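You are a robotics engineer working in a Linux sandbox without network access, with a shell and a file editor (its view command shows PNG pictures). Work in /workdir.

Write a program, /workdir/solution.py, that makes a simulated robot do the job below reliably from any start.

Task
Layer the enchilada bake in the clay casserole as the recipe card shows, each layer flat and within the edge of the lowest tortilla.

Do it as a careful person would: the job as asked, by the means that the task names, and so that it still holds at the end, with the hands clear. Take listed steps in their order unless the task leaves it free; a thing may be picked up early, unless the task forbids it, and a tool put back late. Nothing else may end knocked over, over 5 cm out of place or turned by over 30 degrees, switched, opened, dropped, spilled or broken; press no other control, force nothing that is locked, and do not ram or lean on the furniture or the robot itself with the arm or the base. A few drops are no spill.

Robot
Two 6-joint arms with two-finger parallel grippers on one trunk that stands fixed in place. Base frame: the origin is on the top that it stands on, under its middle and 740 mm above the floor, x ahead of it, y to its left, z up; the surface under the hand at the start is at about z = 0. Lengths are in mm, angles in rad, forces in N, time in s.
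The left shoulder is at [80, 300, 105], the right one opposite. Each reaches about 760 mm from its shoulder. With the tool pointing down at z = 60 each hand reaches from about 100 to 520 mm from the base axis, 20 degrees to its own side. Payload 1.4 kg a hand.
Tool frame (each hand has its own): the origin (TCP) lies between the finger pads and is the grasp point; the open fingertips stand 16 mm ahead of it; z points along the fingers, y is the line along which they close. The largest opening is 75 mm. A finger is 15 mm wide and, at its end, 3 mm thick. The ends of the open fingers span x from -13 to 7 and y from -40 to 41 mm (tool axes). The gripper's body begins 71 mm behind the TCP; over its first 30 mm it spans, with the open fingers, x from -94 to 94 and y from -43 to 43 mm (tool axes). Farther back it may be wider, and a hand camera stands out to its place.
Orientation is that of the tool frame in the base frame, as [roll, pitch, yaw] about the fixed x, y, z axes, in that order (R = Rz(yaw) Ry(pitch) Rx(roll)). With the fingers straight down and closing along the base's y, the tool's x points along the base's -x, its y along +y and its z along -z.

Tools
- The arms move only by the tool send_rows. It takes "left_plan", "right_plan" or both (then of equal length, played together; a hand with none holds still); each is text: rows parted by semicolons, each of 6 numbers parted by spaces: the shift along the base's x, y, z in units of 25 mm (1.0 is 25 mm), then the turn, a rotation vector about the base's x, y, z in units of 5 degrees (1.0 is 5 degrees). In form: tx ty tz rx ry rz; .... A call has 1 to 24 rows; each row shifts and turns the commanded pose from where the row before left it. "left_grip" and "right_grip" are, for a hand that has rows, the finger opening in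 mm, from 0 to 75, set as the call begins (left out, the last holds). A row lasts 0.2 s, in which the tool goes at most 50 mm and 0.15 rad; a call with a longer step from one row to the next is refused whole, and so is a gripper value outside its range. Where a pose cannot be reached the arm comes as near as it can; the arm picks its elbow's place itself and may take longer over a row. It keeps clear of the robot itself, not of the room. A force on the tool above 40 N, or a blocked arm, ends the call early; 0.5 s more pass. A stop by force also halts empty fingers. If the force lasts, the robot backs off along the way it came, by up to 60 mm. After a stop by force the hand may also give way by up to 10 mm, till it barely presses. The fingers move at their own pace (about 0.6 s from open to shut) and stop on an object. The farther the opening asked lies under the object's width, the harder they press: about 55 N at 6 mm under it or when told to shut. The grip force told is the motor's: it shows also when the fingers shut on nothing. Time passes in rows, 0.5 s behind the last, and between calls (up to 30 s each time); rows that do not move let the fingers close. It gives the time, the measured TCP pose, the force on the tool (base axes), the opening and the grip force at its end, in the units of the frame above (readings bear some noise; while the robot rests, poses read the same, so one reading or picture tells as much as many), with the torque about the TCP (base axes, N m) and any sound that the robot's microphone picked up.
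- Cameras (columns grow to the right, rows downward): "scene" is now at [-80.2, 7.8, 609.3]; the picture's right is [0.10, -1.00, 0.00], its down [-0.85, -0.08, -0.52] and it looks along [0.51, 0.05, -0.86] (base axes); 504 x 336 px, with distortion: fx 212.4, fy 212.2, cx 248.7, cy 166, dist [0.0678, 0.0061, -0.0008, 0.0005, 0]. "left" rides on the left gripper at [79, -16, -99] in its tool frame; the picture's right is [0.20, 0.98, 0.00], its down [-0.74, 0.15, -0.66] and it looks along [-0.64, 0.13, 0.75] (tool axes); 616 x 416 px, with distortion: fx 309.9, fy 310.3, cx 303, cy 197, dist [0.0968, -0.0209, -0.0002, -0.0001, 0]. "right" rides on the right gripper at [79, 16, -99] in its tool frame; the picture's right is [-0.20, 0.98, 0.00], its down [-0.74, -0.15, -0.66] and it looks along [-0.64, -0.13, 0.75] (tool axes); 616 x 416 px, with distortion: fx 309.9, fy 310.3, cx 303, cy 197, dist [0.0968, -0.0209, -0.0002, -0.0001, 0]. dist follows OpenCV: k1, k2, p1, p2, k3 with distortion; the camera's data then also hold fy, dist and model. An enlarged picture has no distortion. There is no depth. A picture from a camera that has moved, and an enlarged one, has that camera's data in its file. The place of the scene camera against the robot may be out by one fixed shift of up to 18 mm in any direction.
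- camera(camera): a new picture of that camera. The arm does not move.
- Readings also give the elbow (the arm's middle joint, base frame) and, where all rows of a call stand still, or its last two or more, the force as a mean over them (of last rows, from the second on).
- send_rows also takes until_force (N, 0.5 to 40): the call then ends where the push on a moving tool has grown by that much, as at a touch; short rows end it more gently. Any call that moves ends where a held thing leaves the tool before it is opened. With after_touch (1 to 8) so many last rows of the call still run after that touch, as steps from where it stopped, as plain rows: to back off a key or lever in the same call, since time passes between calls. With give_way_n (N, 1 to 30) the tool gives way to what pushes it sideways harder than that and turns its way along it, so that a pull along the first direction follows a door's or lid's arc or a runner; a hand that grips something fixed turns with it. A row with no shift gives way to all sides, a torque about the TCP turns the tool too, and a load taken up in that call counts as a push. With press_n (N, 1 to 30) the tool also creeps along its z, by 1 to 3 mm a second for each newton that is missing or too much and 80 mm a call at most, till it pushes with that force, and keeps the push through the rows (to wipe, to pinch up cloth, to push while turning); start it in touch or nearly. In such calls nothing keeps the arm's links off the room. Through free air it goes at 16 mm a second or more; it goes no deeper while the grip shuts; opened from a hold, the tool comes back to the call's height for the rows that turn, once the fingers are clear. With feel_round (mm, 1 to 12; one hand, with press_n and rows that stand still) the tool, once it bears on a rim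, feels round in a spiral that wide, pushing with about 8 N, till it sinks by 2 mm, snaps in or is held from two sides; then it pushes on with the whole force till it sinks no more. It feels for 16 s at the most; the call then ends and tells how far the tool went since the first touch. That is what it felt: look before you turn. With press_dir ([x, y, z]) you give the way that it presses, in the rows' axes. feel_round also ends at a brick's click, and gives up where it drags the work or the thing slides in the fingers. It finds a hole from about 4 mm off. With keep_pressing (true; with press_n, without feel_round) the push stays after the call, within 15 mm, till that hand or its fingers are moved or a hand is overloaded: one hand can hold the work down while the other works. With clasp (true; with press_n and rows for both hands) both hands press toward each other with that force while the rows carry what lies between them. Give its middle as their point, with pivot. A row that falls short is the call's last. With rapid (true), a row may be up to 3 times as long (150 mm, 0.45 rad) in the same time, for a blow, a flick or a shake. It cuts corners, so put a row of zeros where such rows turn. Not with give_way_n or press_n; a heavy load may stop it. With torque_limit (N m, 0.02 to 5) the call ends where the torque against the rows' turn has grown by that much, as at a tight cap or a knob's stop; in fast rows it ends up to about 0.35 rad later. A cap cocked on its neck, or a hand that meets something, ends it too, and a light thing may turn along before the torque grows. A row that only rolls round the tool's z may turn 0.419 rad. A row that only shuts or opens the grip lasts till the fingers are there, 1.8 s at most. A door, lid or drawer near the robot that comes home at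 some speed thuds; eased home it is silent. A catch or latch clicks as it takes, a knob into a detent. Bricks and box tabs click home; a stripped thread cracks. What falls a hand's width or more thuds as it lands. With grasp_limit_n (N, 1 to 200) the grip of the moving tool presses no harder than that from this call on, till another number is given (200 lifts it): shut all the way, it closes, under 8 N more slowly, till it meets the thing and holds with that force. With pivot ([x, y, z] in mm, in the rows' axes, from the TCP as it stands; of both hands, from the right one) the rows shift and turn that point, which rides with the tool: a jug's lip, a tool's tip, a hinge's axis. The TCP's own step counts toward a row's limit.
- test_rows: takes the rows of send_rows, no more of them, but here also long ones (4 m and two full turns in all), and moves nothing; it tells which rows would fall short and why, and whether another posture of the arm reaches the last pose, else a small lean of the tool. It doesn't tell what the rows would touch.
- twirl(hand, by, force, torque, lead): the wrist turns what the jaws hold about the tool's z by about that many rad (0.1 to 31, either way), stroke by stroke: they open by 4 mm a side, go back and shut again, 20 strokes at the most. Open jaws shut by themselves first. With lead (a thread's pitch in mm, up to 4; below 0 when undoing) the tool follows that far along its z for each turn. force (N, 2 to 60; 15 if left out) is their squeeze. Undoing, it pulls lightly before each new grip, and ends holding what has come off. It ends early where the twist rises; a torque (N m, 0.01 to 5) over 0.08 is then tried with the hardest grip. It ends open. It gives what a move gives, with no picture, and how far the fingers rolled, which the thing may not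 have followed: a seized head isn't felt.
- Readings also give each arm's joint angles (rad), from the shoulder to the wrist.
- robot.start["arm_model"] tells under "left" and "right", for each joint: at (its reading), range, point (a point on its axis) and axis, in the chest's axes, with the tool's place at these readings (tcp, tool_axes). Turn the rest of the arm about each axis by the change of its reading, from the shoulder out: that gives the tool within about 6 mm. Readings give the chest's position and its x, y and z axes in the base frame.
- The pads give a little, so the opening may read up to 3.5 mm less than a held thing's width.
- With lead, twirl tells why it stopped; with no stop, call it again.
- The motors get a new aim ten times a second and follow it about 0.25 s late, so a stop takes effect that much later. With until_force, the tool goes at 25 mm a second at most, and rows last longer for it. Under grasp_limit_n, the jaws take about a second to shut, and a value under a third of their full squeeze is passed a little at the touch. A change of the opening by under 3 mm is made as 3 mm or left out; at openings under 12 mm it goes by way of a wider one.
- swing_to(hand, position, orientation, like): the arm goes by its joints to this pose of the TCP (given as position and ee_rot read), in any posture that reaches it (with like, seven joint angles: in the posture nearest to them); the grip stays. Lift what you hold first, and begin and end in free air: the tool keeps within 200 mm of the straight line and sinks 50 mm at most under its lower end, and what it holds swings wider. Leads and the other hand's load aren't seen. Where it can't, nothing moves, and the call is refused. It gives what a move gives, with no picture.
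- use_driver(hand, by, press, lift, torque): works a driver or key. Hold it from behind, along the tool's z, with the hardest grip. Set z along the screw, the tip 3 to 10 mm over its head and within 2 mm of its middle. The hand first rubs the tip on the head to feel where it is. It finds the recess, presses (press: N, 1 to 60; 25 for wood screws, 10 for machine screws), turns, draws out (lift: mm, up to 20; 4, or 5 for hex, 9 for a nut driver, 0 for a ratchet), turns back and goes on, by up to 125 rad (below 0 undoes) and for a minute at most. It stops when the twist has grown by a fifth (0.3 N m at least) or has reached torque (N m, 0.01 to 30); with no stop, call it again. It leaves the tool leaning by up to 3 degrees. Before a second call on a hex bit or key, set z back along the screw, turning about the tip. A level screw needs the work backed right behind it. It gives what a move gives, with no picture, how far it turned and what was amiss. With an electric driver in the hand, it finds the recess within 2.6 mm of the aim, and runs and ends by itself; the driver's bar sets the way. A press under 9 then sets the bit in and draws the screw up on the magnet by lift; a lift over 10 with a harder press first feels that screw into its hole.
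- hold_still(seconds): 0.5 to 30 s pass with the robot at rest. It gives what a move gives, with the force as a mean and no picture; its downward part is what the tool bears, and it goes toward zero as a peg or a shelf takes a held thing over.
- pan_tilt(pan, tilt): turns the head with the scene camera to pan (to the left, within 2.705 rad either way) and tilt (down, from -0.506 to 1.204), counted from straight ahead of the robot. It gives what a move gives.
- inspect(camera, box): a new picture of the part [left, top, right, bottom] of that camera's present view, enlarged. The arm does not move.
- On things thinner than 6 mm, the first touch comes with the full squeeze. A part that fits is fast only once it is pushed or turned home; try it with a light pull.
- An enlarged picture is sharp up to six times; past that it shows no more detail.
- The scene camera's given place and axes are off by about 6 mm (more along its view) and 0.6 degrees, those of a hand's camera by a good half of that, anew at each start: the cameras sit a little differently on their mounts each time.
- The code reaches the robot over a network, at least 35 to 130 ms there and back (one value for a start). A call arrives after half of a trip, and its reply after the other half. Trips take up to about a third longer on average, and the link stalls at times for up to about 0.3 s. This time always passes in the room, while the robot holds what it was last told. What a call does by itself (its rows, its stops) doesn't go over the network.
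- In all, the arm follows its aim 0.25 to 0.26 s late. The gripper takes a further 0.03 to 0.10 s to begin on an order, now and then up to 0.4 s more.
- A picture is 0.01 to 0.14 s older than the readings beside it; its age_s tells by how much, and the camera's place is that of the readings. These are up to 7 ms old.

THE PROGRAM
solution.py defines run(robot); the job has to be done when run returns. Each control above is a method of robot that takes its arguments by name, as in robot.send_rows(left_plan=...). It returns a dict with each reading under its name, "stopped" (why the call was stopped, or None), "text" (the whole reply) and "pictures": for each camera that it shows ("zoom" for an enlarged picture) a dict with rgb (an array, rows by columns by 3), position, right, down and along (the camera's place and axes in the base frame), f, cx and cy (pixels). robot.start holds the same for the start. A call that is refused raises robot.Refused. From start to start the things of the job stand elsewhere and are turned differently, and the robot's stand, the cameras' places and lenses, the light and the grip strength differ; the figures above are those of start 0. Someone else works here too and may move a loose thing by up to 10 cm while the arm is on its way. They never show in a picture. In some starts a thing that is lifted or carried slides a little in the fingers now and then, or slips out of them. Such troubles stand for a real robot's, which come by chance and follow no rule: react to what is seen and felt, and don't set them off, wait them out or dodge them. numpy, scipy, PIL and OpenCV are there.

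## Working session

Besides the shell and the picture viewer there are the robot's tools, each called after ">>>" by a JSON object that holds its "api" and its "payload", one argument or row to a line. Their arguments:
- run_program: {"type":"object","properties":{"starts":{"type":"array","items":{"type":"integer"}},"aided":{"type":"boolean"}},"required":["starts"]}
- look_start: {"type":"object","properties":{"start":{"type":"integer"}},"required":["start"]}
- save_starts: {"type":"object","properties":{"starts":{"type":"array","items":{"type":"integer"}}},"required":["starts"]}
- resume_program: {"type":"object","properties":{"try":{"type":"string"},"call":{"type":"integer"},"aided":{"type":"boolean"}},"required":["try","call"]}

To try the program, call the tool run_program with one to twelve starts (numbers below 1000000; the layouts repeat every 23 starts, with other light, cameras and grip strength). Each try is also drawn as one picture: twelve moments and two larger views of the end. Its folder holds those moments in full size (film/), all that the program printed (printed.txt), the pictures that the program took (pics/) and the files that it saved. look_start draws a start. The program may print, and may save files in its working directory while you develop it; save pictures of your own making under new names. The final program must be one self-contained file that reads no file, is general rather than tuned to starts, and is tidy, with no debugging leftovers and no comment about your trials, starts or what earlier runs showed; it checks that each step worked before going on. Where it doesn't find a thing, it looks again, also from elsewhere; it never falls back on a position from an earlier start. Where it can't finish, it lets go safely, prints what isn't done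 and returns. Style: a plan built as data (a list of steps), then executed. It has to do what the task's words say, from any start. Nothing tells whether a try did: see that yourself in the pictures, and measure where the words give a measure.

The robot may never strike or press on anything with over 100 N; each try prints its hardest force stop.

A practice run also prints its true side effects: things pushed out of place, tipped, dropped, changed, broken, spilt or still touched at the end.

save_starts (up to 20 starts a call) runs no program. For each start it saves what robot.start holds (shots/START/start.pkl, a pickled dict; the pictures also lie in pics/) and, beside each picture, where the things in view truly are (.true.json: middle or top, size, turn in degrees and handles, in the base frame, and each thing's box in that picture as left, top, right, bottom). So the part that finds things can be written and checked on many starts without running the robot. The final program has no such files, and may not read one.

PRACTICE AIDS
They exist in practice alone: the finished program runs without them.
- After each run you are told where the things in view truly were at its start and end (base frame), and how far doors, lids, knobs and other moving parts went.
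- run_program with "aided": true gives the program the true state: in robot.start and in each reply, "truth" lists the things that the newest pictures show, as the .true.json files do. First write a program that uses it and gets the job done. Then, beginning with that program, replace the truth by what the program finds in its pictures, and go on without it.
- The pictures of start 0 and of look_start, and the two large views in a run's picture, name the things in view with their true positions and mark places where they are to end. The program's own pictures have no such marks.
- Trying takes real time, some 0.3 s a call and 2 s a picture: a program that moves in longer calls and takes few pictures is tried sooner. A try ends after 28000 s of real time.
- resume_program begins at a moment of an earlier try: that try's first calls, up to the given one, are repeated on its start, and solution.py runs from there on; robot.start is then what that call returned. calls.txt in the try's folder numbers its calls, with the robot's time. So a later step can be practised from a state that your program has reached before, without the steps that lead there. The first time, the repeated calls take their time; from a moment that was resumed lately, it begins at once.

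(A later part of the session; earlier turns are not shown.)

```bash
cd /workdir && cat src/p1_geometry.py src/p3_arm.py
```

```text
"""Layers the enchilada bake in the clay casserole, in the order of the recipe card.

The joint readings are a few degrees off, so each arm calibrates itself against the round
things that its hand camera sees, and looks again before every grasp and every placing.
Lengths are in mm and angles in rad, unless a name or a comment says degrees.
"""
from contextlib import suppress
from dataclasses import dataclass, field, replace

import cv2
import numpy as np
from numpy.lib.stride_tricks import sliding_window_view
from scipy.ndimage import gaussian_filter, map_coordinates, maximum_filter, uniform_filter1d
from scipy.sparse.csgraph import dijkstra
from scipy.spatial.transform import Rotation


class Trouble(Exception):
    """A step did not work out."""


# ------------------------------------------------------------------------------------ geometry

X, Y, Z = range(3)
UP = np.array([0.0, 0.0, 1.0])
SIDES = {"left": 1.0, "right": -1.0}
JOINT_RANGE = np.array([[-2.583, 3.019], [-1.536, 2.059], [0.035, 3.054],
                        [-1.536, 1.536], [0.035, 3.107], [-2.059, 2.059]])
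ELBOW_LEAST = 0.38
WRIST_TO_TCP = np.array([44.0, 0.0, 166.3])
TIP = np.array([0.0, 0.0, 16.0])


def vector(x, y, z):
    return np.stack(np.broadcast_arrays(x, y, z), -1).astype(float)


def level(heading):
    return vector(np.cos(heading), np.sin(heading), 0)


def at_height(point, z):
    return vector(point[..., X], point[..., Y], z)


def norm(v):
    return np.linalg.norm(v, axis=-1)


def bearing(v):
    return np.arctan2(v[..., Y], v[..., X])


def ring(centre, radius, count=72):
    return centre + np.reshape(radius, (-1, 1)) * level(np.arange(count) * 2 * np.pi / count)


def from_segment(points, a, b):
    """Distances of points from the straight piece between a and b."""
    a, along = a[..., None, :], (b - a)[..., None, :]
    part = np.clip(((points - a) * along).sum(-1) / (along**2).sum(-1), 0, 1)
    return norm(points - a - part[..., None] * along)


def grid(*axes):
    return [a.ravel() for a in np.meshgrid(*axes, indexing="ij")]


def shift(offset):
    """Poses are 4 x 4 matrices; this and the following functions also take stacks of them."""
    offset = np.asarray(offset, float)
    pose = np.broadcast_to(np.eye(4), offset.shape[:-1] + (4, 4)).copy()
    pose[..., :3, 3] = offset
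    return pose


def spin(axis, angle):
    pose = shift(np.zeros(np.shape(angle) + (3,)))
    a, b = (axis + 1) % 3, (axis + 2) % 3
    pose[..., a, a] = pose[..., b, b] = np.cos(angle)
    pose[..., b, a], pose[..., a, b] = np.sin(angle), -np.sin(angle)
    return pose


def make_pose(position, axes):
    pose = shift(position)
    pose[:3, :3] = axes
    return pose


def place_of(pose):
    return pose[..., :3, 3]


def carry(pose, points):
    return points @ np.swapaxes(pose[..., :3, :3], -1, -2) + place_of(pose)[..., None, :]


def tip_pose(tip, heading, pitch, roll=0.0, lean=0.0):
    """The tool with the middle of its fingertips at tip, pointing along heading, pitch below level."""
    return (shift(tip) @ spin(Z, heading) @ spin(Y, pitch) @ spin(X, roll)
            @ spin(Y, np.pi / 2 - np.asarray(lean)) @ shift(-TIP))


def tip_of(pose):
    return place_of(pose @ shift(TIP))


def arm_base(side):
    return np.array([60.0, 300.0 * side, 105.0])


def arm_links(side, q):
    """Poses of the shoulder, the elbow, the two wrist joints and the tool."""
    shoulder = shift(arm_base(side)) @ spin(Z, -side * q[..., 0]) @ shift([20, 0, 0]) @ spin(Y, q[..., 1])
    elbow = shoulder @ shift([0, 0, 264]) @ spin(Y, q[..., 2] - np.pi / 2)
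    wrist = elbow @ shift([245, 0, 60]) @ spin(Y, q[..., 3])
    hand = wrist @ shift([74, 0, 0]) @ spin(Z, side * (q[..., 4] - np.pi / 2))
    tool = hand @ spin(X, -side * q[..., 5]) @ spin(Y, np.pi / 2) @ shift(WRIST_TO_TCP)
    return shoulder, elbow, wrist, hand, tool


def tool_pose(side, q):
    return arm_links(side, q)[-1]


def solve_joints(side, pose):
    """Joint angles for a tool pose; NaN where it is too far away."""
    upper, fore = 264.0, np.hypot(245, 60)
    hand = place_of(pose @ shift(-WRIST_TO_TCP)) - arm_base(side)
    yaw = bearing(hand)
    local = spin(Z, -yaw) @ pose
    sway = np.arcsin(np.clip(local[..., Y, Z], -1, 1))
    dip = np.arctan2(-local[..., Z, Z], local[..., X, Z])
    out = norm(hand[..., :2]) - 20 - 74 * np.cos(dip)
    high = hand[..., Z] + 74 * np.sin(dip)
    span = np.hypot(out, high)
    with np.errstate(invalid="ignore"):
        lift = np.arctan2(out, high) - np.arccos((upper**2 + span**2 - fore**2) / (2 * upper * span))
    slope = np.arctan2(upper * np.cos(lift) - high, out - upper * np.sin(lift)) + np.arctan2(60, 245)
    rest = spin(Z, -sway) @ spin(Y, -dip) @ local
    return np.stack([-side * yaw, lift, slope - lift + np.pi / 2, dip - slope, np.pi / 2 + side * sway,
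                     -side * np.arctan2(rest[..., Z, Y], rest[..., Y, Y])], -1)


def joint_room(q):
    """How far the tightest joint is from its stop; below 0 where the pose can't be reached."""
    room = np.minimum(q - JOINT_RANGE[:, 0], JOINT_RANGE[:, 1] - q).min(-1)
    return np.nan_to_num(room, nan=-1.0)


def gravity_load(side, q):
    """The weight's moment (kg m) about the shoulder, the elbow and the two wrist joints."""
    links = arm_links(side, q)
    places = np.stack([place_of(link) for link in links], -2) / 1000
    mass = np.array([0.0, 1.0, 0.55, 0.55, 0.25])
    axes = [link[..., :3, Y] for link in links[:3]] + [side * links[3][..., :3, Z]]
    levers = [mass[j:] @ (places[..., j:, :] - places[..., j, None, :]) for j in range(4)]
    return np.stack([(np.cross(lever, -UP) * axis).sum(-1) for lever, axis in zip(levers, axes)], -1)


FINGER_OUTLINE = np.array([[-45, 2.2, -27], [-18, 0, 1.4], [-5.2, -0.2, 15.3], [5.5, -0.4, 14.6],
                           [5.7, 2.4, 15.9], [5.6, 7.5, -11], [5.6, 23, -48]])


def on_finger(points, sign, opening):
    """Points given from a finger's inner face, in the tool's frame."""
    return (points + [0, opening / 2, 0]) * [1, sign, 1]


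def subdivide(corners, step):
    pieces = [np.linspace(a, b, int(norm(b - a) // step) + 3)[1:-1] for a, b in zip(corners, corners[1:])]
    return np.concatenate(pieces)


def hand_shape(side, opening):
    """Points on the fingers, and points on the rest of the hand, in the tool's frame."""
    finger = np.r_[FINGER_OUTLINE, subdivide(FINGER_OUTLINE, 14), [[-18, 5, 1], [-45, 12, -27], [-70, 13, -44]]]
    fingers = np.concatenate([on_finger(finger, sign, opening) for sign in (-1, 1)])
    plate = np.r_[vector(*grid(np.linspace(-96, 10, 6), [-44, 44], [-58, -80])),
                  vector(*grid([-96, 10], [-15, 15], [-58, -92]))]
    wrist = np.concatenate([ring(np.array([-44, 0, z]), 31, 8) for z in (-105, -135, -170)])
    camera = np.array([[90, 0, -92], [104, 0, -109], [88, 0, -124], [72, 0, -106]])
    camera = np.r_[camera + [0, 12, 0], camera - [0, 12, 0], [[20, 0, -115], [50, 0, -110]]] - [0, 17 * side, 0]
    return fingers, np.r_[plate, wrist, camera]


HOUSING_RADII = np.array([57.0, 52.0, 42.0, 49.0, 47.0, 45.0])


def housings(links):
    """Middles of the balls that cover the elbow, the forearm and the wrist."""
    return np.concatenate([carry(links[1], np.array([[0, 0, 0], [0, 0, 60], [120, 0, 60]])),
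                           carry(links[2], np.array([[0, 0, 0], [74, 0, 0], [74, 0, 55]]))], -2)


def self_clearance(side, q, opening):
    """How far the hand keeps from its own arm's foot and upper arm."""
    links = arm_links(side, q)
    hand = carry(links[-1], np.concatenate(hand_shape(side, opening)))
    foot, wing = at_height(arm_base(side), 0), np.array([0, 80, 0])
    return np.min([from_segment(hand, foot, arm_base(side)) - 78, from_segment(hand, foot - wing, foot + wing) - 63,
                   from_segment(hand, place_of(links[0]), place_of(links[1])) - 42], (0, -1))


# -------------------------------------------------------------------------------------- motion

class Stopped(Trouble):
    """A move ended early."""


class NoRoom(Trouble):
    """A move can't be planned."""


class Slipped(Trouble):
    """What the fingers held is gone."""


def eased(count):
    """Shares of a move, row by row, that begin and end gently."""
    t = np.arange(1, count + 1) / count
    return t - 0.6 * np.sin(2 * np.pi * t) / (2 * np.pi)


def pose_step(a, b):
    """The shift and the turn from one pose to the next, in the base's axes."""
    turn = Rotation.from_matrix(b[:3, :3] @ a[:3, :3].T).as_rotvec()
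    return place_of(b) - place_of(a), turn


def between(a, b, shares):
    move, turn = pose_step(a, b)
    return np.array([make_pose(place_of(a) + share * move, Rotation.from_rotvec(share * turn).as_matrix() @ a[:3, :3])
                     for share in shares])


class Arm:
    """Moves one arm to true poses, making up for its errors and its joints' friction."""

    FRICTION = np.array([0.005, 0.012, 0.011, 0.008, 0.008, 0.007])
    LEVER = np.array([350, 400, 350, 240, 170, 45])

    def __init__(self, robot, name):
        self.robot, self.name, self.side = robot, name, SIDES[name]
        self.base = arm_base(self.side)
        self.read(robot.start)
        self.aim, self.shots = self.joints, []
        self.lags = np.array([-self.FRICTION, self.FRICTION])
        self.model = Calibration(self.side, self.joints, robot.start["pictures"][name])

    def read(self, reply):
        axes = Rotation.from_euler("xyz", reply[f"{self.name}_ee_rot"]).as_matrix()
        self.joints = solve_joints(self.side, make_pose(reply[f"{self.name}_position"], axes))
        if np.isnan(self.joints).any():
            self.joints = np.delete(reply[f"{self.name}_joint angles"], 2)
        self.opening = float(reply[f"{self.name}_gripper_width"])
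        self.squeeze = float(reply[f"{self.name}_gripper_force"])

    @property
    def pose(self):
        return self.model.tool(self.joints)

    @property
    def tip(self):
        return tip_of(self.pose)

    def send(self, aims, grip=None, **options):
        aims = np.clip(aims, JOINT_RANGE[:, 0] + 0.004, JOINT_RANGE[:, 1] - 0.004)
        poses = tool_pose(self.side, np.r_[[self.aim], aims])
        rows = []
        for a, b in zip(poses, poses[1:]):
            move, turn = pose_step(a, b)
            parts = int(max(norm(move) / 48, norm(turn) / 0.145)) + 1
            rows += [" ".join(f"{v:.4f}" for v in np.r_[move / 25, np.degrees(turn) / 5] / parts)] * parts
        if grip is not None:
            options[f"{self.name}_grip"] = float(grip)
        for first in range(0, len(rows), 24):
            reply = self.robot.send_rows(**{f"{self.name}_plan": ";".join(rows[first:first + 24])}, **options)
            self.read(reply)
            if reply["stopped"]:
                self.aim = self.joints
                raise (Slipped if "left the tool" in reply["stopped"] else Stopped)(reply["stopped"])
            if "out of reach" in reply["text"]:
                self.aim = self.joints
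                raise Stopped(f"the {self.name} arm fell short")
        self.aim = aims[-1]

    def friction(self):
        """The joints' mean lag behind their aims, and what friction adds to it either way."""
        return self.lags.mean(0), np.maximum((self.lags[1] - self.lags[0]) / 2, self.FRICTION / 2)

    def follow(self, path, **options):
        """Goes through these joint angles, a row each, aiming past them by the friction."""
        if np.isnan(path).any():
            raise Trouble(f"the {self.name} arm does not reach there")
        mean, friction = self.friction()
        load = np.clip((self.aim - self.joints - mean) / friction, -1, 1)
        aims = []
        for q, step in zip(path, np.diff(np.r_[[self.joints], path], axis=0)):
            load = np.clip(load + step / 0.0015, -1, 1)
            aims.append(q + mean + load * friction)
        self.send(np.array(aims), **options)

    def glide(self, *poses, pace=15.0, pause=0, **options):
        """Goes in straight lines through the poses, at about pace mm a row, and pauses for some rows."""
        corners = [self.pose, *poses]
        lengths = [max(norm(move), 200 * norm(turn), 1e-6) for move, turn in map(pose_step, corners, corners[1:])]
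        ends = np.cumsum(lengths)
        way = []
        for gone in eased(int(ends[-1] // pace) + 1) * ends[-1]:
            leg = min(np.searchsorted(ends, gone), len(poses) - 1)
            way.extend(between(corners[leg], corners[leg + 1], [1 - (ends[leg] - gone) / lengths[leg]]))
        self.follow(self.model.joints(np.array(way + pause * way[-1:])), **options)

    def joint_path(self, start, end, pace):
        change = end - start
        fine = tool_pose(self.side, np.linspace(start, end, 20))
        length = norm(np.diff(place_of(fine), axis=0)).sum()
        turn = sum(norm(pose_step(a, b)[1]) for a, b in zip(fine, fine[1:]))
        count = int(max(length / pace, max(turn, abs(change).max()) * 280 / pace)) + 1
        return start + eased(count)[:, None] * change

    def swing(self, stations, pace=28.0, **options):
        """Goes by its joints through the stations, in free air, and learns how far they lag."""
        stations = [self.joints, *stations]
        self.follow(np.concatenate([self.joint_path(a, b, pace) for a, b in zip(stations, stations[1:])]), **options)
        moved = np.outer([-1, 1], stations[-1] - stations[-2]) > 0.08
        self.lags += 0.25 * moved * np.clip(self.aim - self.joints - self.lags, -0.012, 0.012)

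    def settle(self, pose, within=1.5, tries=3, lower=0.0):
        """Nudges the joints that friction has left short of the pose; the tips may stay that much lower."""
        goal = self.model.joints(pose)
        mean, friction = self.friction()
        for _ in range(tries):
            off = self.tip - tip_of(pose)
            if norm(off - np.clip(off[Z], -lower, 0) * UP) < within:
                return
            short = goal - self.joints
            way = np.sign(short)
            push = np.clip((self.aim - self.joints - mean) * way, 0.9 * friction, 2.2 * friction)
            nudge = (abs(short) * self.LEVER > 0.45 * within) * (goal + mean + way * push - self.aim)
            self.send(self.aim + np.outer([0.5, 1, 1, 1], nudge))

    def creep(self, pose, pace=6.0, **leeway):
        self.glide(pose, pace=pace, pause=1)
        self.settle(pose, **leeway)

    def grip(self, opening, **options):
        self.send([self.aim] * 2, grip=opening, **options)

    def look(self):
        self.send([self.aim])
        picture = self.robot.camera(camera=self.name)["pictures"][self.name]
        self.model.move_on(self.joints)
        self.shots = self.shots[-29:] + [Shot(picture["rgb"], self.joints, self.model.free_view(self.opening))]
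        return self.shots[-1]
```

```bash
cd /workdir && cat src/p2_camera.py
```

```text
# ------------------------------------------------------------------------------------ pictures

class Lens:
    """Maps between points in a camera's frame and its pixels."""

    def __init__(self, picture):
        self.size = np.array(picture["rgb"].shape[1::-1])
        self.focal = np.array([picture["f"], picture.get("fy", picture["f"])])
        self.middle = np.array([picture["cx"], picture["cy"]])
        self.radial = np.asarray(picture.get("dist", [0, 0]), float)[:2]

    def stretch(self, plane):
        r2 = np.minimum((plane**2).sum(-1, keepdims=True), 2.5)
        return 1 + r2 * (self.radial[0] + r2 * self.radial[1])

    def pixels(self, points):
        plane = points[..., :2] / np.maximum(points[..., 2:], 1e-3)
        return plane * self.stretch(plane) * self.focal + self.middle

    def rays(self, pixels):
        plane = seen = (pixels - self.middle) / self.focal
        for _ in range(6):
            plane = seen / self.stretch(plane)
        rays = vector(plane[..., 0], plane[..., 1], 1)
        return rays / norm(rays)[..., None]


def seen_from(camera, points):
    return (points - place_of(camera)[..., None, :]) @ camera[..., :3, :3]


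def lookup(mask, pixels):
    """The mask's values at these pixels; False outside it."""
    size = np.array(mask.shape[::-1])
    pixels = np.nan_to_num(pixels, nan=-1.0)
    index = np.clip(pixels, 0, size - 1).astype(int)
    return mask[index[..., 1], index[..., 0]] & ((pixels >= 0) & (pixels < size)).all(-1)


BRIGHT, PALE, RED, GREEN, WARM = (1, 0, 0), (0, 0, 1), (1, -1, 0), (-0.6, 1, -0.4), (1, 0, -1)


def tinted(rgb, tint):
    """A weighted sum of the colours' logarithms; with weights that add up to 0, shade hardly changes it."""
    return np.log(rgb + np.float32(12)) @ np.float32(tint)


class Shot:
    """A hand camera's picture, the joint angles at which it was taken, and the part that the hand leaves free."""

    def __init__(self, rgb, joints, free):
        self.rgb, self.joints, self.free = cv2.GaussianBlur(rgb, (0, 0), 0.8), joints, free
        self.plain_green = np.median(tinted(self.rgb[::4, ::4], GREEN))

    def channel(self, tint):
        return tinted(self.rgb, tint)


def find_edges(image, pixels, reach, least):
    """Where the image falls most steeply across an outline, going to its left-hand side.

    Gives the outline's normals, the edge points, and which of those are clear edges.
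    """
    along = np.gradient(pixels, axis=0)
    normals = np.c_[-along[:, 1], along[:, 0]] / (norm(along)[:, None] + 1e-9)
    steps = np.arange(-reach - 1, reach + 1.01, 0.25)
    samples = pixels[:, None] + steps[:, None] * normals[:, None]
    fall = -4 * np.gradient(map_coordinates(image, samples.T[::-1], order=1, mode="nearest").T, axis=1)
    best = fall.argmax(1)
    clear = (fall.max(1) > least) & (abs(steps[best]) <= reach)
    return normals, samples[np.arange(len(best)), best], clear


# -------------------------------------------------------------------------------------- things

def mushroom_face(x, y):
    cap = (np.hypot(x / 19.3, (y + 4) / 21.8) < 1) & (y > -4.5)
    gills = np.hypot((abs(x) - 12) / 4.8, (y + 1.6) / 2.1) < 1
    return cap & ~gills | (abs(x) < 6.5) & (y > -17.5) & (y < 0)


def onion_face(x, y):
    return (np.hypot(x, y + 11) < 22) & (y > -11)


@dataclass(frozen=True)
class Kind:
    """A kind of thing: its size, the height of its edge, the tint in which it stands out, by how much
    it is greener than the table, and its face unless that is round."""
    name: str
    radius: float
    height: float
    tint: tuple
    greener: tuple = (-np.inf, np.inf)
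    face: object = None

    def covers(self, x, y):
        return self.face(x, y) if self.face else np.hypot(x, y) < self.radius


DISH = Kind("casserole", 100.0, 43.0, RED)
TORTILLA = Kind("tortilla", 69.1, 19.0, BRIGHT)
CHEESE = Kind("cheese slice", 56.2, 19.0, BRIGHT)
MUSHROOM = Kind("mushroom slice", 20.0, 10.0, PALE, (-0.03, 0.04), mushroom_face)
ONION = Kind("onion slice", 24.0, 10.0, PALE, (0.018, 0.11), onion_face)
JALAPENO = Kind("jalapeno ring", 14.0, 10.0, GREEN, (0.12, np.inf))
SHEETS, TOPPINGS = (TORTILLA, CHEESE), (MUSHROOM, ONION, JALAPENO)
ROUNDS = (DISH, *SHEETS)
RIM_WIDTH, DISH_FLOOR, DISH_FLOOR_RADIUS = 6.0, 7.0, 85.0
SHEET_THICKNESS, TOPPING_THICKNESS, SLATE_HEIGHT = 2.0, 10.0, 8.0
SLAT_WIDTH, SLAT_HEIGHT, SLAT_PITCH = 14.0, 18.0, {TORTILLA: 43.7, CHEESE: 46.5}
CARD_WIDTH, CARD_HEIGHT, CARD_OVERHANG, CARD_LEAN = 420.0, 297.0, 35.0, np.radians(27)


# --------------------------------------------------------------------------------- calibration

@dataclass
class Lie:
    """How a topping lies: which way and how far off the slate begins, its lean on that edge, its face's height."""
    uphill: float = 0.0
    edge: float = np.inf
    tilt: float = 0.0
    height: float = TOPPING_THICKNESS

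    @property
    def slope(self):
        return np.tan(self.tilt) * level(self.uphill)

    @property
    def normal(self):
        return np.cos(self.tilt) * (UP - self.slope)


@dataclass(eq=False)
class Landmark:
    """A thing whose middle and wavy outline are part of an arm's calibration."""
    kind: Kind
    index: np.ndarray
    yaw: float = 0.0
    support: float = 0.0
    lie: Lie = None

    def centre(self, state):
        return state[self.index[:3]]

    def outline(self, state, inset=0.0):
        angle = np.arange(72) * 2 * np.pi / 72
        waves = np.c_[np.cos(3 * angle), np.sin(3 * angle), np.cos(7 * angle), np.sin(7 * angle)]
        return ring(self.centre(state), self.kind.radius - inset + waves @ state[self.index[3:]])


class Calibration:
    """A Kalman filter over one arm's errors and the places of the things it has seen."""

    OFFSET, SAG, BASE, MOUNT, TWIST, SLACK = (slice(0, 6), slice(6, 10), slice(10, 13),
                                              slice(13, 16), slice(16, 19), slice(19, 25))
    SLACK_SIZE = np.array([0.002, 0.002, 0.002, 0.003, 0.004, 0.004])
    PIXEL_NOISE = 1.5

    def __init__(self, side, joints, picture):
        self.side, self.first, self.last = side, joints, joints
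        self.lens = Lens(picture)
        axes = np.array([picture["right"], picture["down"], picture["along"]]).T
        camera = make_pose(picture["position"], Rotation.from_matrix(axes).as_matrix())
        self.mount = np.linalg.inv(tool_pose(side, joints)) @ camera
        self.state = np.zeros(25)
        self.state[1], self.state[self.SAG] = -0.021, (0.019, 0.024, 0.15, 0.1)
        spread = np.r_[0.01, 0.012, 0.015, 0.025, 0.03, 0.04, 0.004, 0.008, 0.04, 0.06,
                       3, 3, 3, 4, 3, 4, 0.004, 0.004, 0.004, self.SLACK_SIZE]
        self.covariance = np.diag(spread**2)
        self.landmarks = []

    def bent(self, q, state):
        error = state[self.OFFSET] + state[self.SLACK] + np.zeros_like(q)
        error[..., 1:5] += state[self.SAG] * gravity_load(self.side, q)
        return error

    def base_shift(self, state):
        """The readings are about right where the arm starts, whatever its joints' errors."""
        error = self.bent(self.first, state) - state[self.SLACK]
        read, true = tool_pose(self.side, np.array([self.first, self.first + error]))
        return state[self.BASE] + place_of(read) - place_of(true)

    def links(self, q, state=None):
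        """Where the arm's links truly are at these joint readings."""
        state = self.state if state is None else state
        return shift(self.base_shift(state)) @ np.array(arm_links(self.side, q + self.bent(q, state)))

    def tool(self, q, state=None):
        return self.links(q, state)[-1]

    def joints(self, pose):
        """The joint readings at which the tool is truly at this pose."""
        true = solve_joints(self.side, shift(-self.base_shift(self.state)) @ pose)
        return true - self.bent(true - self.bent(true, self.state), self.state)

    def mounted(self, state=None):
        state = self.state if state is None else state
        return shift(state[self.MOUNT]) @ self.mount @ make_pose(
            np.zeros(3), Rotation.from_rotvec(state[self.TWIST]).as_matrix())

    def camera(self, q, state=None):
        return self.tool(q, state) @ self.mounted(state)

    def project(self, camera, points):
        return self.lens.pixels(seen_from(camera, points))

    def locate(self, shot, pixel, height):
        """The point at this height that shows at the pixel."""
        camera = self.camera(shot.joints)
        ray = camera[:3, :3] @ self.lens.rays(pixel)
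        return place_of(camera) + ray * (height - place_of(camera)[Z]) / ray[Z]

    def free_view(self, opening):
        """The part of the picture that isn't hidden by the hand."""
        width, height = self.lens.size
        hidden = np.zeros((height, width), np.uint8)
        finger = np.r_[FINGER_OUTLINE, [[6, 26, -56], [6, 26, -66], [6, 0, -66], [-75, 2, -58]]]
        for sign in (-1, 1):
            corners = np.clip(self.project(self.mounted(), on_finger(finger, sign, opening)), -5000, 5000)
            cv2.fillConvexPoly(hidden, cv2.convexHull(corners.round().astype(np.int32)), 1)
        slider = self.project(self.mounted(), vector(10, np.array([-40, 0, 40]), -63))
        hidden[int(slider[:, 1].min()):] = 1
        hidden[:1] = hidden[:, :1] = hidden[:, -1:] = 1
        return cv2.dilate(hidden, np.ones((11, 11), np.uint8)) == 0

    def move_on(self, q):
        """The play in the joints settles anew as they turn."""
        keep = np.ones(len(self.state))
        keep[self.SLACK] = np.exp(-norm(q - self.last) / 0.4 - 0.05)
        self.state = self.state * keep
        self.covariance = self.covariance * np.outer(keep, keep)
        self.covariance[self.SLACK, self.SLACK] += np.diag((1 - keep[self.SLACK]**2) * self.SLACK_SIZE**2)
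        self.last = q

    def add(self, kind, centre, height_spread=0.1):
        landmark = Landmark(kind, len(self.state) + np.arange(7))
        self.state = np.r_[self.state, centre, np.zeros(4)]
        self.covariance = np.pad(self.covariance, (0, 7))
        self.covariance[landmark.index, landmark.index] = np.r_[40, 40, height_spread,
                                                                np.full(4, 0.6 if kind in SHEETS else 0.01)]**2
        self.landmarks.append(landmark)
        return landmark

    def drop(self, landmark):
        self.state = np.delete(self.state, landmark.index)
        self.covariance = np.delete(np.delete(self.covariance, landmark.index, 0), landmark.index, 1)
        self.landmarks.remove(landmark)
        for other in self.landmarks:
            other.index = other.index - 7 * (other.index[0] > landmark.index[0])

    def loosen(self, landmark, spread):
        """Allows that the thing may have shifted by about that much."""
        self.covariance[landmark.index[:2], landmark.index[:2]] += spread**2

    def centre(self, landmark):
        return landmark.centre(self.state)

    def known(self, *kinds):
        return [landmark for landmark in self.landmarks if landmark.kind in kinds]

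    def nearest(self, kind, place, within):
        near = [m for m in self.known(kind) if norm((self.centre(m) - place)[:2]) < within]
        return min(near, key=lambda m: norm(self.centre(m) - place), default=None)

    def fuse(self, measure, landmarks, reaches, noise=PIXEL_NOISE):
        """Updates the filter; measure(reach) gives a function that tells a state's misses, in pixels."""
        prior, weight = self.state.copy(), np.linalg.inv(self.covariance)
        used = np.concatenate([np.arange(self.SLACK.stop), *(landmark.index for landmark in landmarks)])
        nudges = np.diag(np.sqrt(np.diag(self.covariance)) * 1e-3)[used]
        for reach in reaches:
            misses, origin = measure(reach), self.state
            miss = misses(origin)
            slope = np.zeros((len(miss), len(origin)))
            slope[:, used] = np.array([(misses(origin + nudge) - miss) / nudge.max() for nudge in nudges]).T
            for _ in range(4):
                left = miss + slope @ (self.state - origin)
                trust = slope.T / (noise**2 * (1 + (left / (reach / 3))**2))
                information = weight + trust @ slope
                self.state = self.state - np.linalg.solve(information, trust @ left + weight @ (self.state - prior))
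        self.covariance = np.linalg.inv(information)

    def fit_points(self, shot, landmarks, pixels, noise):
        """Refines the filter from the pixels at which the landmarks' middles show."""
        def misses(state):
            centres = np.array([landmark.centre(state) for landmark in landmarks])
            return (self.project(self.camera(shot.joints, state), centres) - pixels).ravel()

        self.fuse(lambda reach: misses, landmarks, (300, 8 * noise), noise)

    def fit_outlines(self, outlines, curves, landmarks, reaches):
        """Pulls outlines onto the edges in pictures; tells for each how many points show and how many fit.

        outlines(state) gives the pixels of each; curves holds for each the image, its mask of
        usable pixels, the least contrast, and which points count.
        """
        def search(reach):
            for pixels, (image, free, least, counts) in zip(outlines(self.state), curves):
                normals, edges, clear = find_edges(image, pixels, reach, least)
                shown = lookup(free, pixels) & counts
                yield normals * (shown & clear & lookup(free, edges))[:, None], edges, shown, pixels

        def measure(reach):
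            normals, edges, *_ = map(np.concatenate, zip(*search(reach)))
            return lambda state: ((np.concatenate(outlines(state)) - edges) * normals).sum(1)

        self.fuse(measure, landmarks, reaches)
        return [(shown.sum(), (normals.any(1) & (norm(pixels - edges) < 1.5)).sum())
                for normals, edges, shown, pixels in search(3)]

    def fit_fingers(self, shots, opening):
        """Finds how the camera sits on the hand, from the fingers' outline against changing backgrounds."""
        image = tinted(np.mean([shot.rgb for shot in shots], 0), BRIGHT)
        outline = subdivide(FINGER_OUTLINE, 6)
        fingers = [on_finger(outline, sign, opening)[::-sign] for sign in (-1, 1)]
        curves = [(-image, np.ones(image.shape, bool), 0.05, True)] * 2
        self.fit_outlines(lambda state: [self.project(self.mounted(state), finger) for finger in fingers],
                          curves, [], (24, 12, 5, 3))

    def fit_rounds(self, shot, landmarks, reaches=(10, 5, 3)):
        """Refines the filter from the edges of round things, and notes each one's share of fitting edge."""
        if not landmarks:
            return
        eye = place_of(self.camera(shot.joints))
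        parts, curves = [], []
        for landmark in landmarks:
            if landmark.kind is DISH:
                rim = landmark.outline(self.state)
                outward = (rim - self.centre(landmark)) / DISH.radius
                wall_hidden = ((eye - rim) * outward).sum(1) < 0.1 * (eye[Z] - DISH.height)
                parts += [(landmark, 0.0), (landmark, RIM_WIDTH)]
                curves += [(shot.channel(RED), shot.free, 0.035, wall_hidden),
                           (-shot.channel((0.5, 0.5, 0)), shot.free, 0.035, True)]
            else:
                parts.append((landmark, 0.0))
                curves.append((shot.channel(landmark.kind.tint), shot.free, 0.04, True))

        def outlines(state):
            camera = self.camera(shot.joints, state)
            return [self.project(camera, landmark.outline(state, inset)) for landmark, inset in parts]

        counts = self.fit_outlines(outlines, curves, landmarks, reaches)
        for landmark in landmarks:
            shown, fitting = np.sum([c for c, part in zip(counts, parts) if part[0] is landmark], 0)
            landmark.support = fitting / max(shown, 20)
```

```bash
cd /workdir && cat src/p5_room.py; cat dev/log.py dev/tail.py
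```

```text
# ------------------------------------------------------------------------------------ planning

def outside(*beyond):
    """The distance from a box, given how far a point lies beyond each of its sides; below 0 inside."""
    return np.sqrt((np.maximum(beyond, 0)**2).sum(0)) + np.minimum(np.max(beyond, 0), 0)


@dataclass
class Room:
    """What the arms have to keep clear of: the casserole, the card, the walls, the low things and each other."""
    arms: list
    dish: np.ndarray = None
    card: np.ndarray = None
    back_wall: float = np.inf
    right_wall: float = -np.inf
    racks: list = field(default_factory=list)
    looks: np.ndarray = field(default_factory=lambda: np.zeros(TABLE.shape[:2]))

    def on_card(self, points):
        """Points in the card's frame: x into its face, z up along it."""
        face = self.card @ spin(Y, CARD_LEAN)
        return (points - place_of(face)) @ face[:3, :3]

    def distance(self, points):
        """How far each point is from the nearest tall thing, below 0 inside it."""
        gaps = [self.back_wall - points[..., X], points[..., Y] - self.right_wall]
        if self.dish is not None:
            out = norm(points[..., :2] - self.dish[:2])
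            inner = np.interp(points[..., Z], [DISH_FLOOR, DISH.height], [DISH_FLOOR_RADIUS, DISH.radius - RIM_WIDTH])
            gaps.append(outside(np.maximum(inner - out, out - DISH.radius), points[..., Z] - DISH.height))
        if self.card is not None:
            local = self.on_card(points)
            before, past = -local[..., X], abs(local[..., Y]) - CARD_WIDTH / 2
            over = points[..., Z] - CARD_HEIGHT * np.cos(CARD_LEAN)
            gaps += [outside(abs(before + 8) - 8, past, over), outside(before, past + CARD_OVERHANG, over)]
        return np.min(gaps, 0)

    def headroom(self, points):
        """How far each point is from the slate, the racks and the toppings."""
        mounds = self.racks + [(arm.model.centre(m), m.kind.radius) for arm in self.arms
                               for m in arm.model.known(*TOPPINGS)]
        gap = points[..., Z] - SLATE_HEIGHT
        near = points[..., Z] < 60
        low = points[near]
        gap[near] = np.min([gap[near], *(np.maximum(norm(low[:, :2] - top[:2]) - radius, low[:, Z] - top[Z])
                                         for top, radius in mounds)], 0)
        return gap

    def hides(self, points, eye):
        """Which of the points can't be seen from there for the card or the casserole."""
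        hidden = np.zeros(np.broadcast_shapes(points.shape, eye.shape)[:-1], bool)
        if self.card is not None:
            near, far = self.on_card(eye), self.on_card(points)
            crossing = far + (near - far) * far[..., :1] / (far[..., :1] - near[..., :1] + 1e-9)
            hidden |= (far[..., X] > -3) & (abs(crossing[..., Y]) < CARD_WIDTH / 2 + 6) & (crossing[..., Z] < CARD_HEIGHT)
        if self.dish is not None:
            crossing = points + (eye - points) * (DISH.height - points[..., 2:]) / (eye[..., 2:] - points[..., 2:])
            hidden |= (norm(crossing[..., :2] - self.dish[:2]) < DISH.radius) & (points[..., Z] < DISH.height)
        return hidden

    def open_table(self, points, eye):
        """Which of the points lie on a part of the table that can be seen from there."""
        off_racks = np.all([norm(points[..., :2] - top[:2]) > radius for top, radius in self.racks], 0)
        return (self.distance(points) > 0) & ~self.hides(points, eye) & off_racks

    def clearance(self, arm, q, opening, low=False, load=None):
        """How much room the arm has at each set of joint readings, in mm; below 0 where it can't go.

        With low, the fingers may be down among the low things, and the hand close over them. load
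        holds points of what hangs from the fingertips.
        """
        result = np.full(q.shape[:-1], -np.inf)
        within = joint_room(q) > 0
        q = q[within]
        links = arm.model.links(q)
        fingers, body = (carry(links[-1], points) for points in hand_shape(arm.side, opening))
        if load is not None:
            body = np.concatenate([body, tip_of(links[-1])[:, None] + load], 1)
        hand, balls = np.concatenate([fingers, body], 1), housings(links)
        gaps = [self.distance(hand).min(1), (self.distance(balls) - HOUSING_RADII).min(1),
                (self.headroom(body) + SLATE_HEIGHT if low else self.headroom(hand)).min(1),
                self_clearance(arm.side, q, opening),
                250 * joint_room(q), 70 * (q[:, 2] - ELBOW_LEAST)]
        for other in self.arms:
            if other is not arm:
                spine = place_of(np.array(arm_links(other.side, other.joints)))
                gaps += [from_segment(np.concatenate([body, balls], 1), a, b).min(1) - girth
                         for a, b, girth in zip(spine, spine[1:], (90, 110, 120, 160))]
        result[within] = np.min(gaps, 0)
        return result

    def pose_clearance(self, arm, poses, opening, low=False, load=None):
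        return self.clearance(arm, arm.model.joints(poses), opening, low, load)


def raised(poses, height):
    return shift(UP * height) @ poses


def stance(arm, heading, reach, height, pitch):
    """Joint angles that hold the fingertips straight out from the shoulder."""
    return arm.model.joints(tip_pose(at_height(arm.base + np.asarray(reach)[..., None] * level(heading), height),
                                     heading, np.radians(pitch)))


def route(arm, room, goal, opening, load=None):
    """Stations on a short and clear way to these joint angles."""
    if joint_room(goal) < 0:
        raise NoRoom(f"the {arm.name} arm does not reach there")
    ends = np.array([arm.joints, goal])
    wanted = min(18, room.clearance(arm, ends, opening, load=load).min() - 2)
    if room.clearance(arm, np.linspace(*ends, 24), opening, load=load).min() >= wanted:
        return [goal]
    heading, posture, roll = grid(-arm.side * np.linspace(*ends[:, 0], 3), range(3), [*ends[:, 5], 0])
    hubs = stance(arm, heading, *np.array([[260, 205, 68], [340, 185, 72], [210, 150, 82]])[posture].T)
    hubs[:, 5] = roll
    above = [arm.model.joints(raised(arm.model.tool(ends), height)) for height in (30, 75)]
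    stations = np.concatenate([*above, hubs])
    stations = np.r_[ends, stations[room.clearance(arm, stations, opening, load=load) >= wanted]]
    a, b = np.triu_indices(len(stations), 1)
    clear = room.clearance(arm, np.linspace(stations[a], stations[b], 14), opening, load=load).min(0)
    costs = np.zeros((len(stations),) * 2)
    costs[a, b] = np.where(clear >= min(wanted, 6),
                           0.5 + norm(stations[a] - stations[b]) + 0.4 * np.maximum(wanted - clear, 0), 0)
    onward = dijkstra(costs, directed=False, indices=1, return_predecessors=True)[1]
    if onward[0] < 0:
        raise NoRoom(f"the {arm.name} arm has no clear way")
    way = [onward[0]]
    while way[-1] != 1:
        way.append(onward[way[-1]])
    return list(stations[way])


def viewpoint(arm, room, points, distance, opening, unlike=()):
    """Joint angles from which the hand camera has a steep, open view of the points, unlike some earlier ones."""
    centre = points.mean(0)
    width, height = arm.model.lens.size
    turn, pitch, roll, column, far = grid(np.radians([-70, -35, 0, 35, 70]), np.radians(np.arange(45, 110, 9)),
                                          np.radians(np.arange(-108, 109, 24)), [0.2, 0.35, 0.5, 0.65, 0.8], [1, 1.3, 1.6])
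    tools = tip_pose(np.zeros(3), bearing(centre - arm.base) + turn, pitch, roll)
    cameras = tools @ arm.model.mounted()
    spots = np.c_[column * width, (0.2 + 0.4 * abs(column - 0.5)) * height]
    rays = np.einsum("nij,nj->ni", cameras[:, :3, :3], arm.model.lens.rays(spots))
    eyes = centre - (far * distance)[:, None] * rays
    poses = shift(eyes - place_of(cameras)) @ tools
    joints = arm.model.joints(poses)
    usable = room.clearance(arm, joints, opening) > 22
    if not usable.any():
        raise NoRoom(f"the {arm.name} camera can't get a view")
    shown = lookup(arm.model.free_view(opening), arm.model.project(poses[usable] @ arm.model.mounted(), points))
    shown &= ~room.hides(points, eyes[usable, None])
    joints = joints[usable]
    score = 2 * shown.mean(-1) - 2 * rays[usable, Z] - 0.8 * far[usable] - 0.12 * norm(joints - arm.joints)
    for earlier in unlike:
        score += 0.6 * np.minimum(norm(joints - earlier), 1.0)
    return joints[score.argmax()]


def resting(arm, room):
    """Joint angles at which the arm is drawn in and turned out of the other one's way."""
    options = stance(arm, arm.side * np.radians(np.arange(45, -20, -5)), 215, 160, 76)
    return options[np.minimum(room.clearance(arm, options, arm.opening), 22).argmax()]


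import pickle, builtins, time
np.set_printoptions(precision=1, suppress=True, linewidth=170)
_dbg = open('dbg.txt', 'w')
def dbg(*a): builtins.print(*a, file=_dbg, flush=True)
LIMIT = 1200
class Spy:
    def __init__(s, robot):
        s.robot, s.start, s.Refused, s.calls, s.time = robot, robot.start, robot.Refused, [], 0
        s.truth = robot.start.get('truth'); s.tag = ''
    def __getattr__(s, name):
        def call(**kw):
            if s.time > LIMIT: raise TimeoutError('dev limit')
            r = getattr(s.robot, name)(**kw)
            s.calls.append((name, kw, s.tag, {k: ({c: {a: b for a, b in p.items() if a != 'rgb'} for c, p in v.items()} if k == 'pictures' else v) for k, v in r.items()}))
            s.time = r.get('time', s.time)
            if r.get('pictures') and r.get('truth'): s.truth = r['truth']
            w = [l for l in r['text'].split('\n') if 'short' in l or 'reach' in l or 'leant' in l or 'sound' in l or 'heard' in l]
            if r['stopped'] or w: dbg('   !!', len(s.calls), r['stopped'], w)
            return r
        return call
    def zoom(s, p, size=260):
        c = s.start['pictures']['scene']; v = np.array(p) - c['position']; d = v @ c['along']
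        x, y = v @ c['right'] / d, v @ c['down'] / d; k = 1 + c['dist'][0] * (x * x + y * y)
        u, w = c['cx'] + c['f'] * x * k, c['cy'] + c['f'] * y * k; hw = c['f'] * size / d / 2
        H, W = c['rgb'].shape[:2]
        b = [int(max(0, u - hw)), int(max(0, w - hw * 2 / 3)), int(min(W - 1, u + hw)), int(min(H - 1, w + hw * 2 / 3))]
        if b[2] > b[0] + 10 and b[3] > b[1] + 10: s.inspect(camera='scene', box=b)
    def true(s, name, near):
        L = [t for t in s.truth or [] if name in t['name']]
        return min(L, key=lambda t: norm(np.array(t['centre']) - near)) if L else None
    def save(s):
        st = {k: ({c: {a: b for a, b in p.items() if a != 'rgb'} for c, p in v.items()} if k == 'pictures' else v) for k, v in s.start.items()}
        pickle.dump((st, s.calls), open('log.pkl', 'wb'))
import inspect as _inspect, traceback
_run = run
def print(*a): builtins.print(*a); dbg('  >>', *a)
def _r(v, n=0): return str(np.round(np.asarray(v, float), n).astype(int if n == 0 else float).tolist()).replace(' ', '')
def _truth(robot, kind, near):
    L = [t for t in robot.truth or [] if kind.name[:4] in t['name'] or (kind is DISH and 'cass' in t['name'])]
    return min(L, key=lambda t: norm((np.array(t['centre']) - near) * [1, 1, 3]), default=None)
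def _err(robot, m, l):
    t = _truth(robot, l.kind, m.centre(l))
    return l.kind.name[:2] + (_r((m.centre(l) - t['centre'] - 5 * UP)[:3 if l.kind in TOPPINGS else 2]) if t else '?')
def _hook(owner, name, after):
    old = getattr(owner, name) if owner else globals()[name]
    def new(*a, **k):
        r = old(*a, **k); after(r, *a, **k); return r
    setattr(owner, name, new) if owner else globals().__setitem__(name, new)
def _hooks(robot):
    S = robot.S = dict(cook=None, all=list(robot.truth or []))
    _hook(Cook, '__init__', lambda r, c, rb: S.update(cook=c))
    def looked(shot, arm, *a, **k):
        c, m = S['cook'], arm.model
        fn = [f.function for f in _inspect.stack(0) if hasattr(Cook, f.function)]
        S['all'] += [t for t in robot.truth or [] if not any(o['name'] == t['name'] and norm(np.array(o['centre']) - t['centre']) < 8 for o in S['all'])]
        robot.snaps.append(dict(i=len(robot.calls) - 1, fn=fn, h=arm.name, q=shot.joints, w=arm.opening, state=m.state.copy(), cov=m.covariance.astype(np.float32),
                                marks=[(l.kind.name, l.index, l.yaw, l.support, l.lie and vars(l.lie)) for l in m.landmarks], height=c.height, off=c.off_centre, step=robot.tag,
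                                held=c.held and c.held.kind.name, room=(c.room.dish, c.room.card, c.room.back_wall, c.room.right_wall, list(c.room.racks))))
    _hook(Arm, 'look', looked)
    old = Cook.attempt
    def attempt(c, step):
        robot.tag = step.words; dbg('==', step.words, 't', round(robot.time), 'cpu', round(time.process_time())); return old(c, step)
    Cook.attempt = attempt
    def surveyed(r, c):
        keep, robot.truth = robot.truth, S['all']
        dbg('  ', *[a.name[0] + ': ' + ' '.join(_err(robot, a.model, l) for l in a.model.landmarks) for a in c.arms], 'card', _r(place_of(c.room.card)[:2]), 'walls', c.room.right_wall, c.room.back_wall)
        robot.truth = keep
    _hook(Cook, 'survey', surveyed)
    _hook(None, 'find_card', lambda r, *a: dbg('   card', round(r[1], 2)))
    _hook(None, 'find_wall', lambda r, *a: dbg('   wall', round(r[1], 2)))
    _hook(None, 'find_slats', lambda r, m, sh, l, ab: dbg('   slats', _r(np.degrees(r[0])), 'gap', r[1], 'racks', [t['yaw'] for t in S['all'] if 'rack' in t['name']][:2], _err(robot, m, l)))
    def hold(h): return 'hd %s p %s r %s off %s w %s' % (*(_r(np.degrees(v)) for v in (h.heading, h.pitch, h.roll)), _r(h.offset, 1), _r(h.opening))
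    _hook(None, 'choose_edge', lambda h, arm, room, l, sl, st, *a: dbg('   edge', arm.name, _r(arm.model.centre(l)), hold(h), 'spare', _r(room_in_rack(arm.model, l, sl, h), 1)))
    _hook(None, 'choose_pinch', lambda h, arm, room, l: dbg('   pinch', arm.name, _r(arm.model.centre(l)), _err(robot, arm.model, l), 'tilt', _r(np.degrees(leans(l.lie, h.heading))), 'turn', _r(np.degrees(h.heading - l.yaw) % 180), hold(h),
          'clear', _r(room.pose_clearance(arm, h.pose(arm.model.centre(l))[None], 60, True))))
    def gripped(r, arm, w, **k):
        dbg('   grip', _r(w), '->', arm.opening, 'tip', _r(arm.tip, 1), 'hd', _r(np.degrees(bearing(arm.pose[:3, 2]))), 'p', _r(np.degrees(np.arcsin(-arm.pose[2, 2]))), robot.calls[-1][3].get(arm.name + '_gripper_force'))
    _hook(Arm, 'grip', gripped)
    def note(what):
        def after(r, *a, **k):
            h = r[0] if isinstance(r, tuple) else r
            robot.notes.append((what, len(robot.calls), robot.tag, a[0].name, dict(vars(h)), [x for x in a if isinstance(x, np.ndarray)], len(a)))
        return after
    for name in ('choose_trailing', 'choose_setting', 'choose_edge', 'choose_pinch'): _hook(None, name, note(name))
    _hook(Cook, 'take_sheet', lambda r, c, k: dbg('   held', _r(c.held.hold.offset, 1), 'tip', _r(c.held.arm.tip), c.held.arm.opening))
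    _hook(Cook, 'take_topping', lambda r, c, k: dbg('   held', _r(c.held.hold.offset, 1), c.held.arm.opening))
    def result(r, c, kind):
        d = _truth(robot, DISH, c.room.dish)
        if not d: return
        d = np.array(d['centre'], float)
        L = [t for t in robot.truth if kind.name[:4] in t['name'] and norm((t['centre'] - d)[:2]) < 110]
        dbg('   RESULT', 'dish', _r((c.busy.model.centre(c.busy.model.known(DISH)[0]) - d)[:2]), 'off', _r(c.off_centre[:2], 1), 'h', c.height,
            *[_r(t['centre'] - at_height(d, 0)) + (' top %s open %s' % (t.get('top_z'), t.get('lies_open')) if kind in SHEETS else ' tilt %s' % t.get('tilt')) for t in L])
    _hook(Cook, 'check_sheet', result); _hook(Cook, 'check_toppings', result)
def run(robot):
    robot = Spy(robot); robot.snaps = []; robot.notes = []; _hooks(robot)
    try: _run(robot)
    except Exception: dbg(traceback.format_exc())
    dbg('end', robot.time, 'calls', len(robot.calls), 'pics', len(robot.snaps), 'cpu', round(time.process_time())); robot.save(); pickle.dump(robot.snaps, open('snaps.pkl', 'wb')); pickle.dump(robot.notes, open('notes.pkl', 'wb'))
```

```bash
cd /workdir && cat dryall.sh dev/dry.py; ls dev; ls tries 2>/dev/null | tail -3; ls
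```

```text
#!/bin/bash
export OMP_NUM_THREADS=1
seq 0 22 | xargs -P2 -I{} sh -c 'python3 /workdir/dev/dry.py {} >/dev/null 2>&1'
for n in $(seq 0 22); do echo "$n: $(tail -1 /workdir/tmp/f$n/dbg.txt) minp $(grep pinch /workdir/tmp/f$n/dbg.txt | sed 's/.* p \([0-9]*\) .*clear \[\(.*\)\]/\1(\2)/' | sort -n | head -2 | tr '\n' ' ') left $(grep -c 'pinch left' /workdir/tmp/f$n/dbg.txt)"; grep -E ">>|Error" /workdir/tmp/f$n/dbg.txt | grep -v layered | cut -c1-120 | uniq -c | head -5; done
"""Planning-only run: kinematic robot, perception replaced by the truth."""
import sys,os,glob,pickle,time; sys.path.insert(0,'/workdir/dev')
n=int(sys.argv[1]); os.makedirs(f'/workdir/tmp/f{n}',exist_ok=True); os.chdir(f'/workdir/tmp/f{n}')
exec(''.join(open(f).read() for f in sorted(glob.glob('/workdir/src/p*.py'))+['/workdir/dev/log.py','/workdir/dev/tail.py']))
from fake import Fake
T=[t for t in pickle.load(open('/workdir/tmp/layouts.pkl','rb'))[n%23]]
rng=np.random.default_rng(n)
KINDS={'tort':TORTILLA,'chee':CHEESE,'cass':DISH,'mush':MUSHROOM,'onio':ONION,'jala':JALAPENO}
W=[(k,np.array(t['centre'],float),np.radians(t.get('yaw',0))) for t in T for s,k in KINDS.items() if s in t['name']]
W=[(k,at_height(c,k.height) if k in ROUNDS else c+5*UP,y) for k,c,y in W]
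for k in TOPPINGS:
    if sum(w[0] is k for w in W)<3: W.append((k,[w[1] for w in W if w[0] is DISH][0]*[1,1,0]+[150,-330,10],0.))
dish=[c for k,c,y in W if k is DISH][0]; dx,dy=(-90,-350) if dish[1]<-100 else (0,-100) if dish[1]<80 else (0,0)
def see(m,shot,kinds,far):
    cam=m.camera(shot.joints); out=[]
    for k,c,y in W:
        if k in kinds and lookup(shot.free,m.project(cam,ring(c,k.radius,12))).mean()>.5 and norm(c-place_of(cam))<far:
            l=m.nearest(k,c,5) or m.add(k,c); l.yaw,l.support=y,1; out.append(l)
    return out
def spot_rounds(m,shot,rough=False): see(m,shot,ROUNDS,450)
def follow_rounds(m,shot): return []
def spot_toppings(m,shot,room,c,half,step=1):
    v=TopView(m,shot,at_height(c,14),half,4,.3); v.seen&=room.open_table(v.places,v.eye); room.looks+=v.shows_well(TABLE); out=[]
    for k,p,y in W:
        if k in TOPPINGS and lookup(v.seen,(ring(p,k.radius,12)-v.places[0,0])[:,1::-1]/4).mean()>.8 and (v.eye-p)[2]>.45*norm(v.eye-p):
            l=m.nearest(k,p,5) or m.add(k,p); l.yaw,l.support,l.lie=y,1,lie_of(p); out.append(l)
    return out
def follow_topping(*a): return True
def lie_of(p):
    b=np.array(([t for t in T if 'board' in t['name']]+[dict(centre=[470,-220,4])])[0]['centre']); t=min(T,key=lambda t:norm(t['centre']-p+5*UP)); d=abs(p-b)[:2]-[87.5,120]; i=d.argmax()
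    up=bearing(np.eye(3)[i]*(b-p)); return Lie(up,d[i]+5*np.sin(np.radians(t.get('tilt',0))),np.radians(t.get('tilt',0)),p[2])
def find_card(v,r): return shift([*{0:(550,130),1:(546,36),3:(502,-206),6:(544,154),7:(554,149),9:(547,150),10:(541,44)}.get(n%23,(545+dx,126+dy)),0]),1
def find_wall(v,r,a,b,o): return ((-350-(-475+dy)) if o[1] else 250+dx*2/3),1
def find_slats(m,sh,l,about):
    rack=[t for t in T if ('long' if l.kind is CHEESE else 'square') in t['name']]
    return (np.radians(rack[0]['yaw']+90) if rack else 0.),rng.uniform(-22,22)
Calibration.fit_fingers=lambda *a:None; Calibration.fit_rounds=lambda *a:None
_f=Cook.forget
def forget(c,k,p):
    if c.busy.tip[Z]<30: W[:]=[w for w in W if not(w[0] is k and norm(w[1]-p)<10)]
    _f(c,k,p)
Cook.forget=forget
for nm in ('check_sheet',): pass
run(Fake(n))
aid.py
aims.py
cal_all.py
calls.py
cam0.py
checks.py
drift.py
drops.py
dry.py
ds.py
exp_ab.py
exp_c.py
exp_d.py
exp_settle.py
fake.py
hang.py
lay1.py
layouts.py
lean.py
lg.py
lib0.py
log.py
mid.py
pin.py
rot.py
rp.py
sheets.py
squeeze.py
stages.py
sub.py
tail.py
tds.py
weak.py
zooms.py
an1.py
an10.py
an11.py
an12.py
an13.py
an14.py
an15.py
an16.py
an17.py
an18.py
an19.py
an2.py
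an20.py
an21.py
an22.py
an23.py
an24.py
an25.py
an26.py
an27.py
an28.py
an3.py
an30.py
an31.py
an32.py
an33.py
an34.py
an35.py
an36.py
an37.py
an38.py
an39.py
an4.py
an5.py
an6.py
an7.py
an8.py
an9.py
dbg.txt
dev
dry.sh
dryall.sh
exp.py
exp2.py
exp3.py
exp4.py
kin.py
mk.sh
mkx.sh
mont.py
old
pics
runs
shots
solution.py
src
start0
t1.py
t_cal.py
tmp
```

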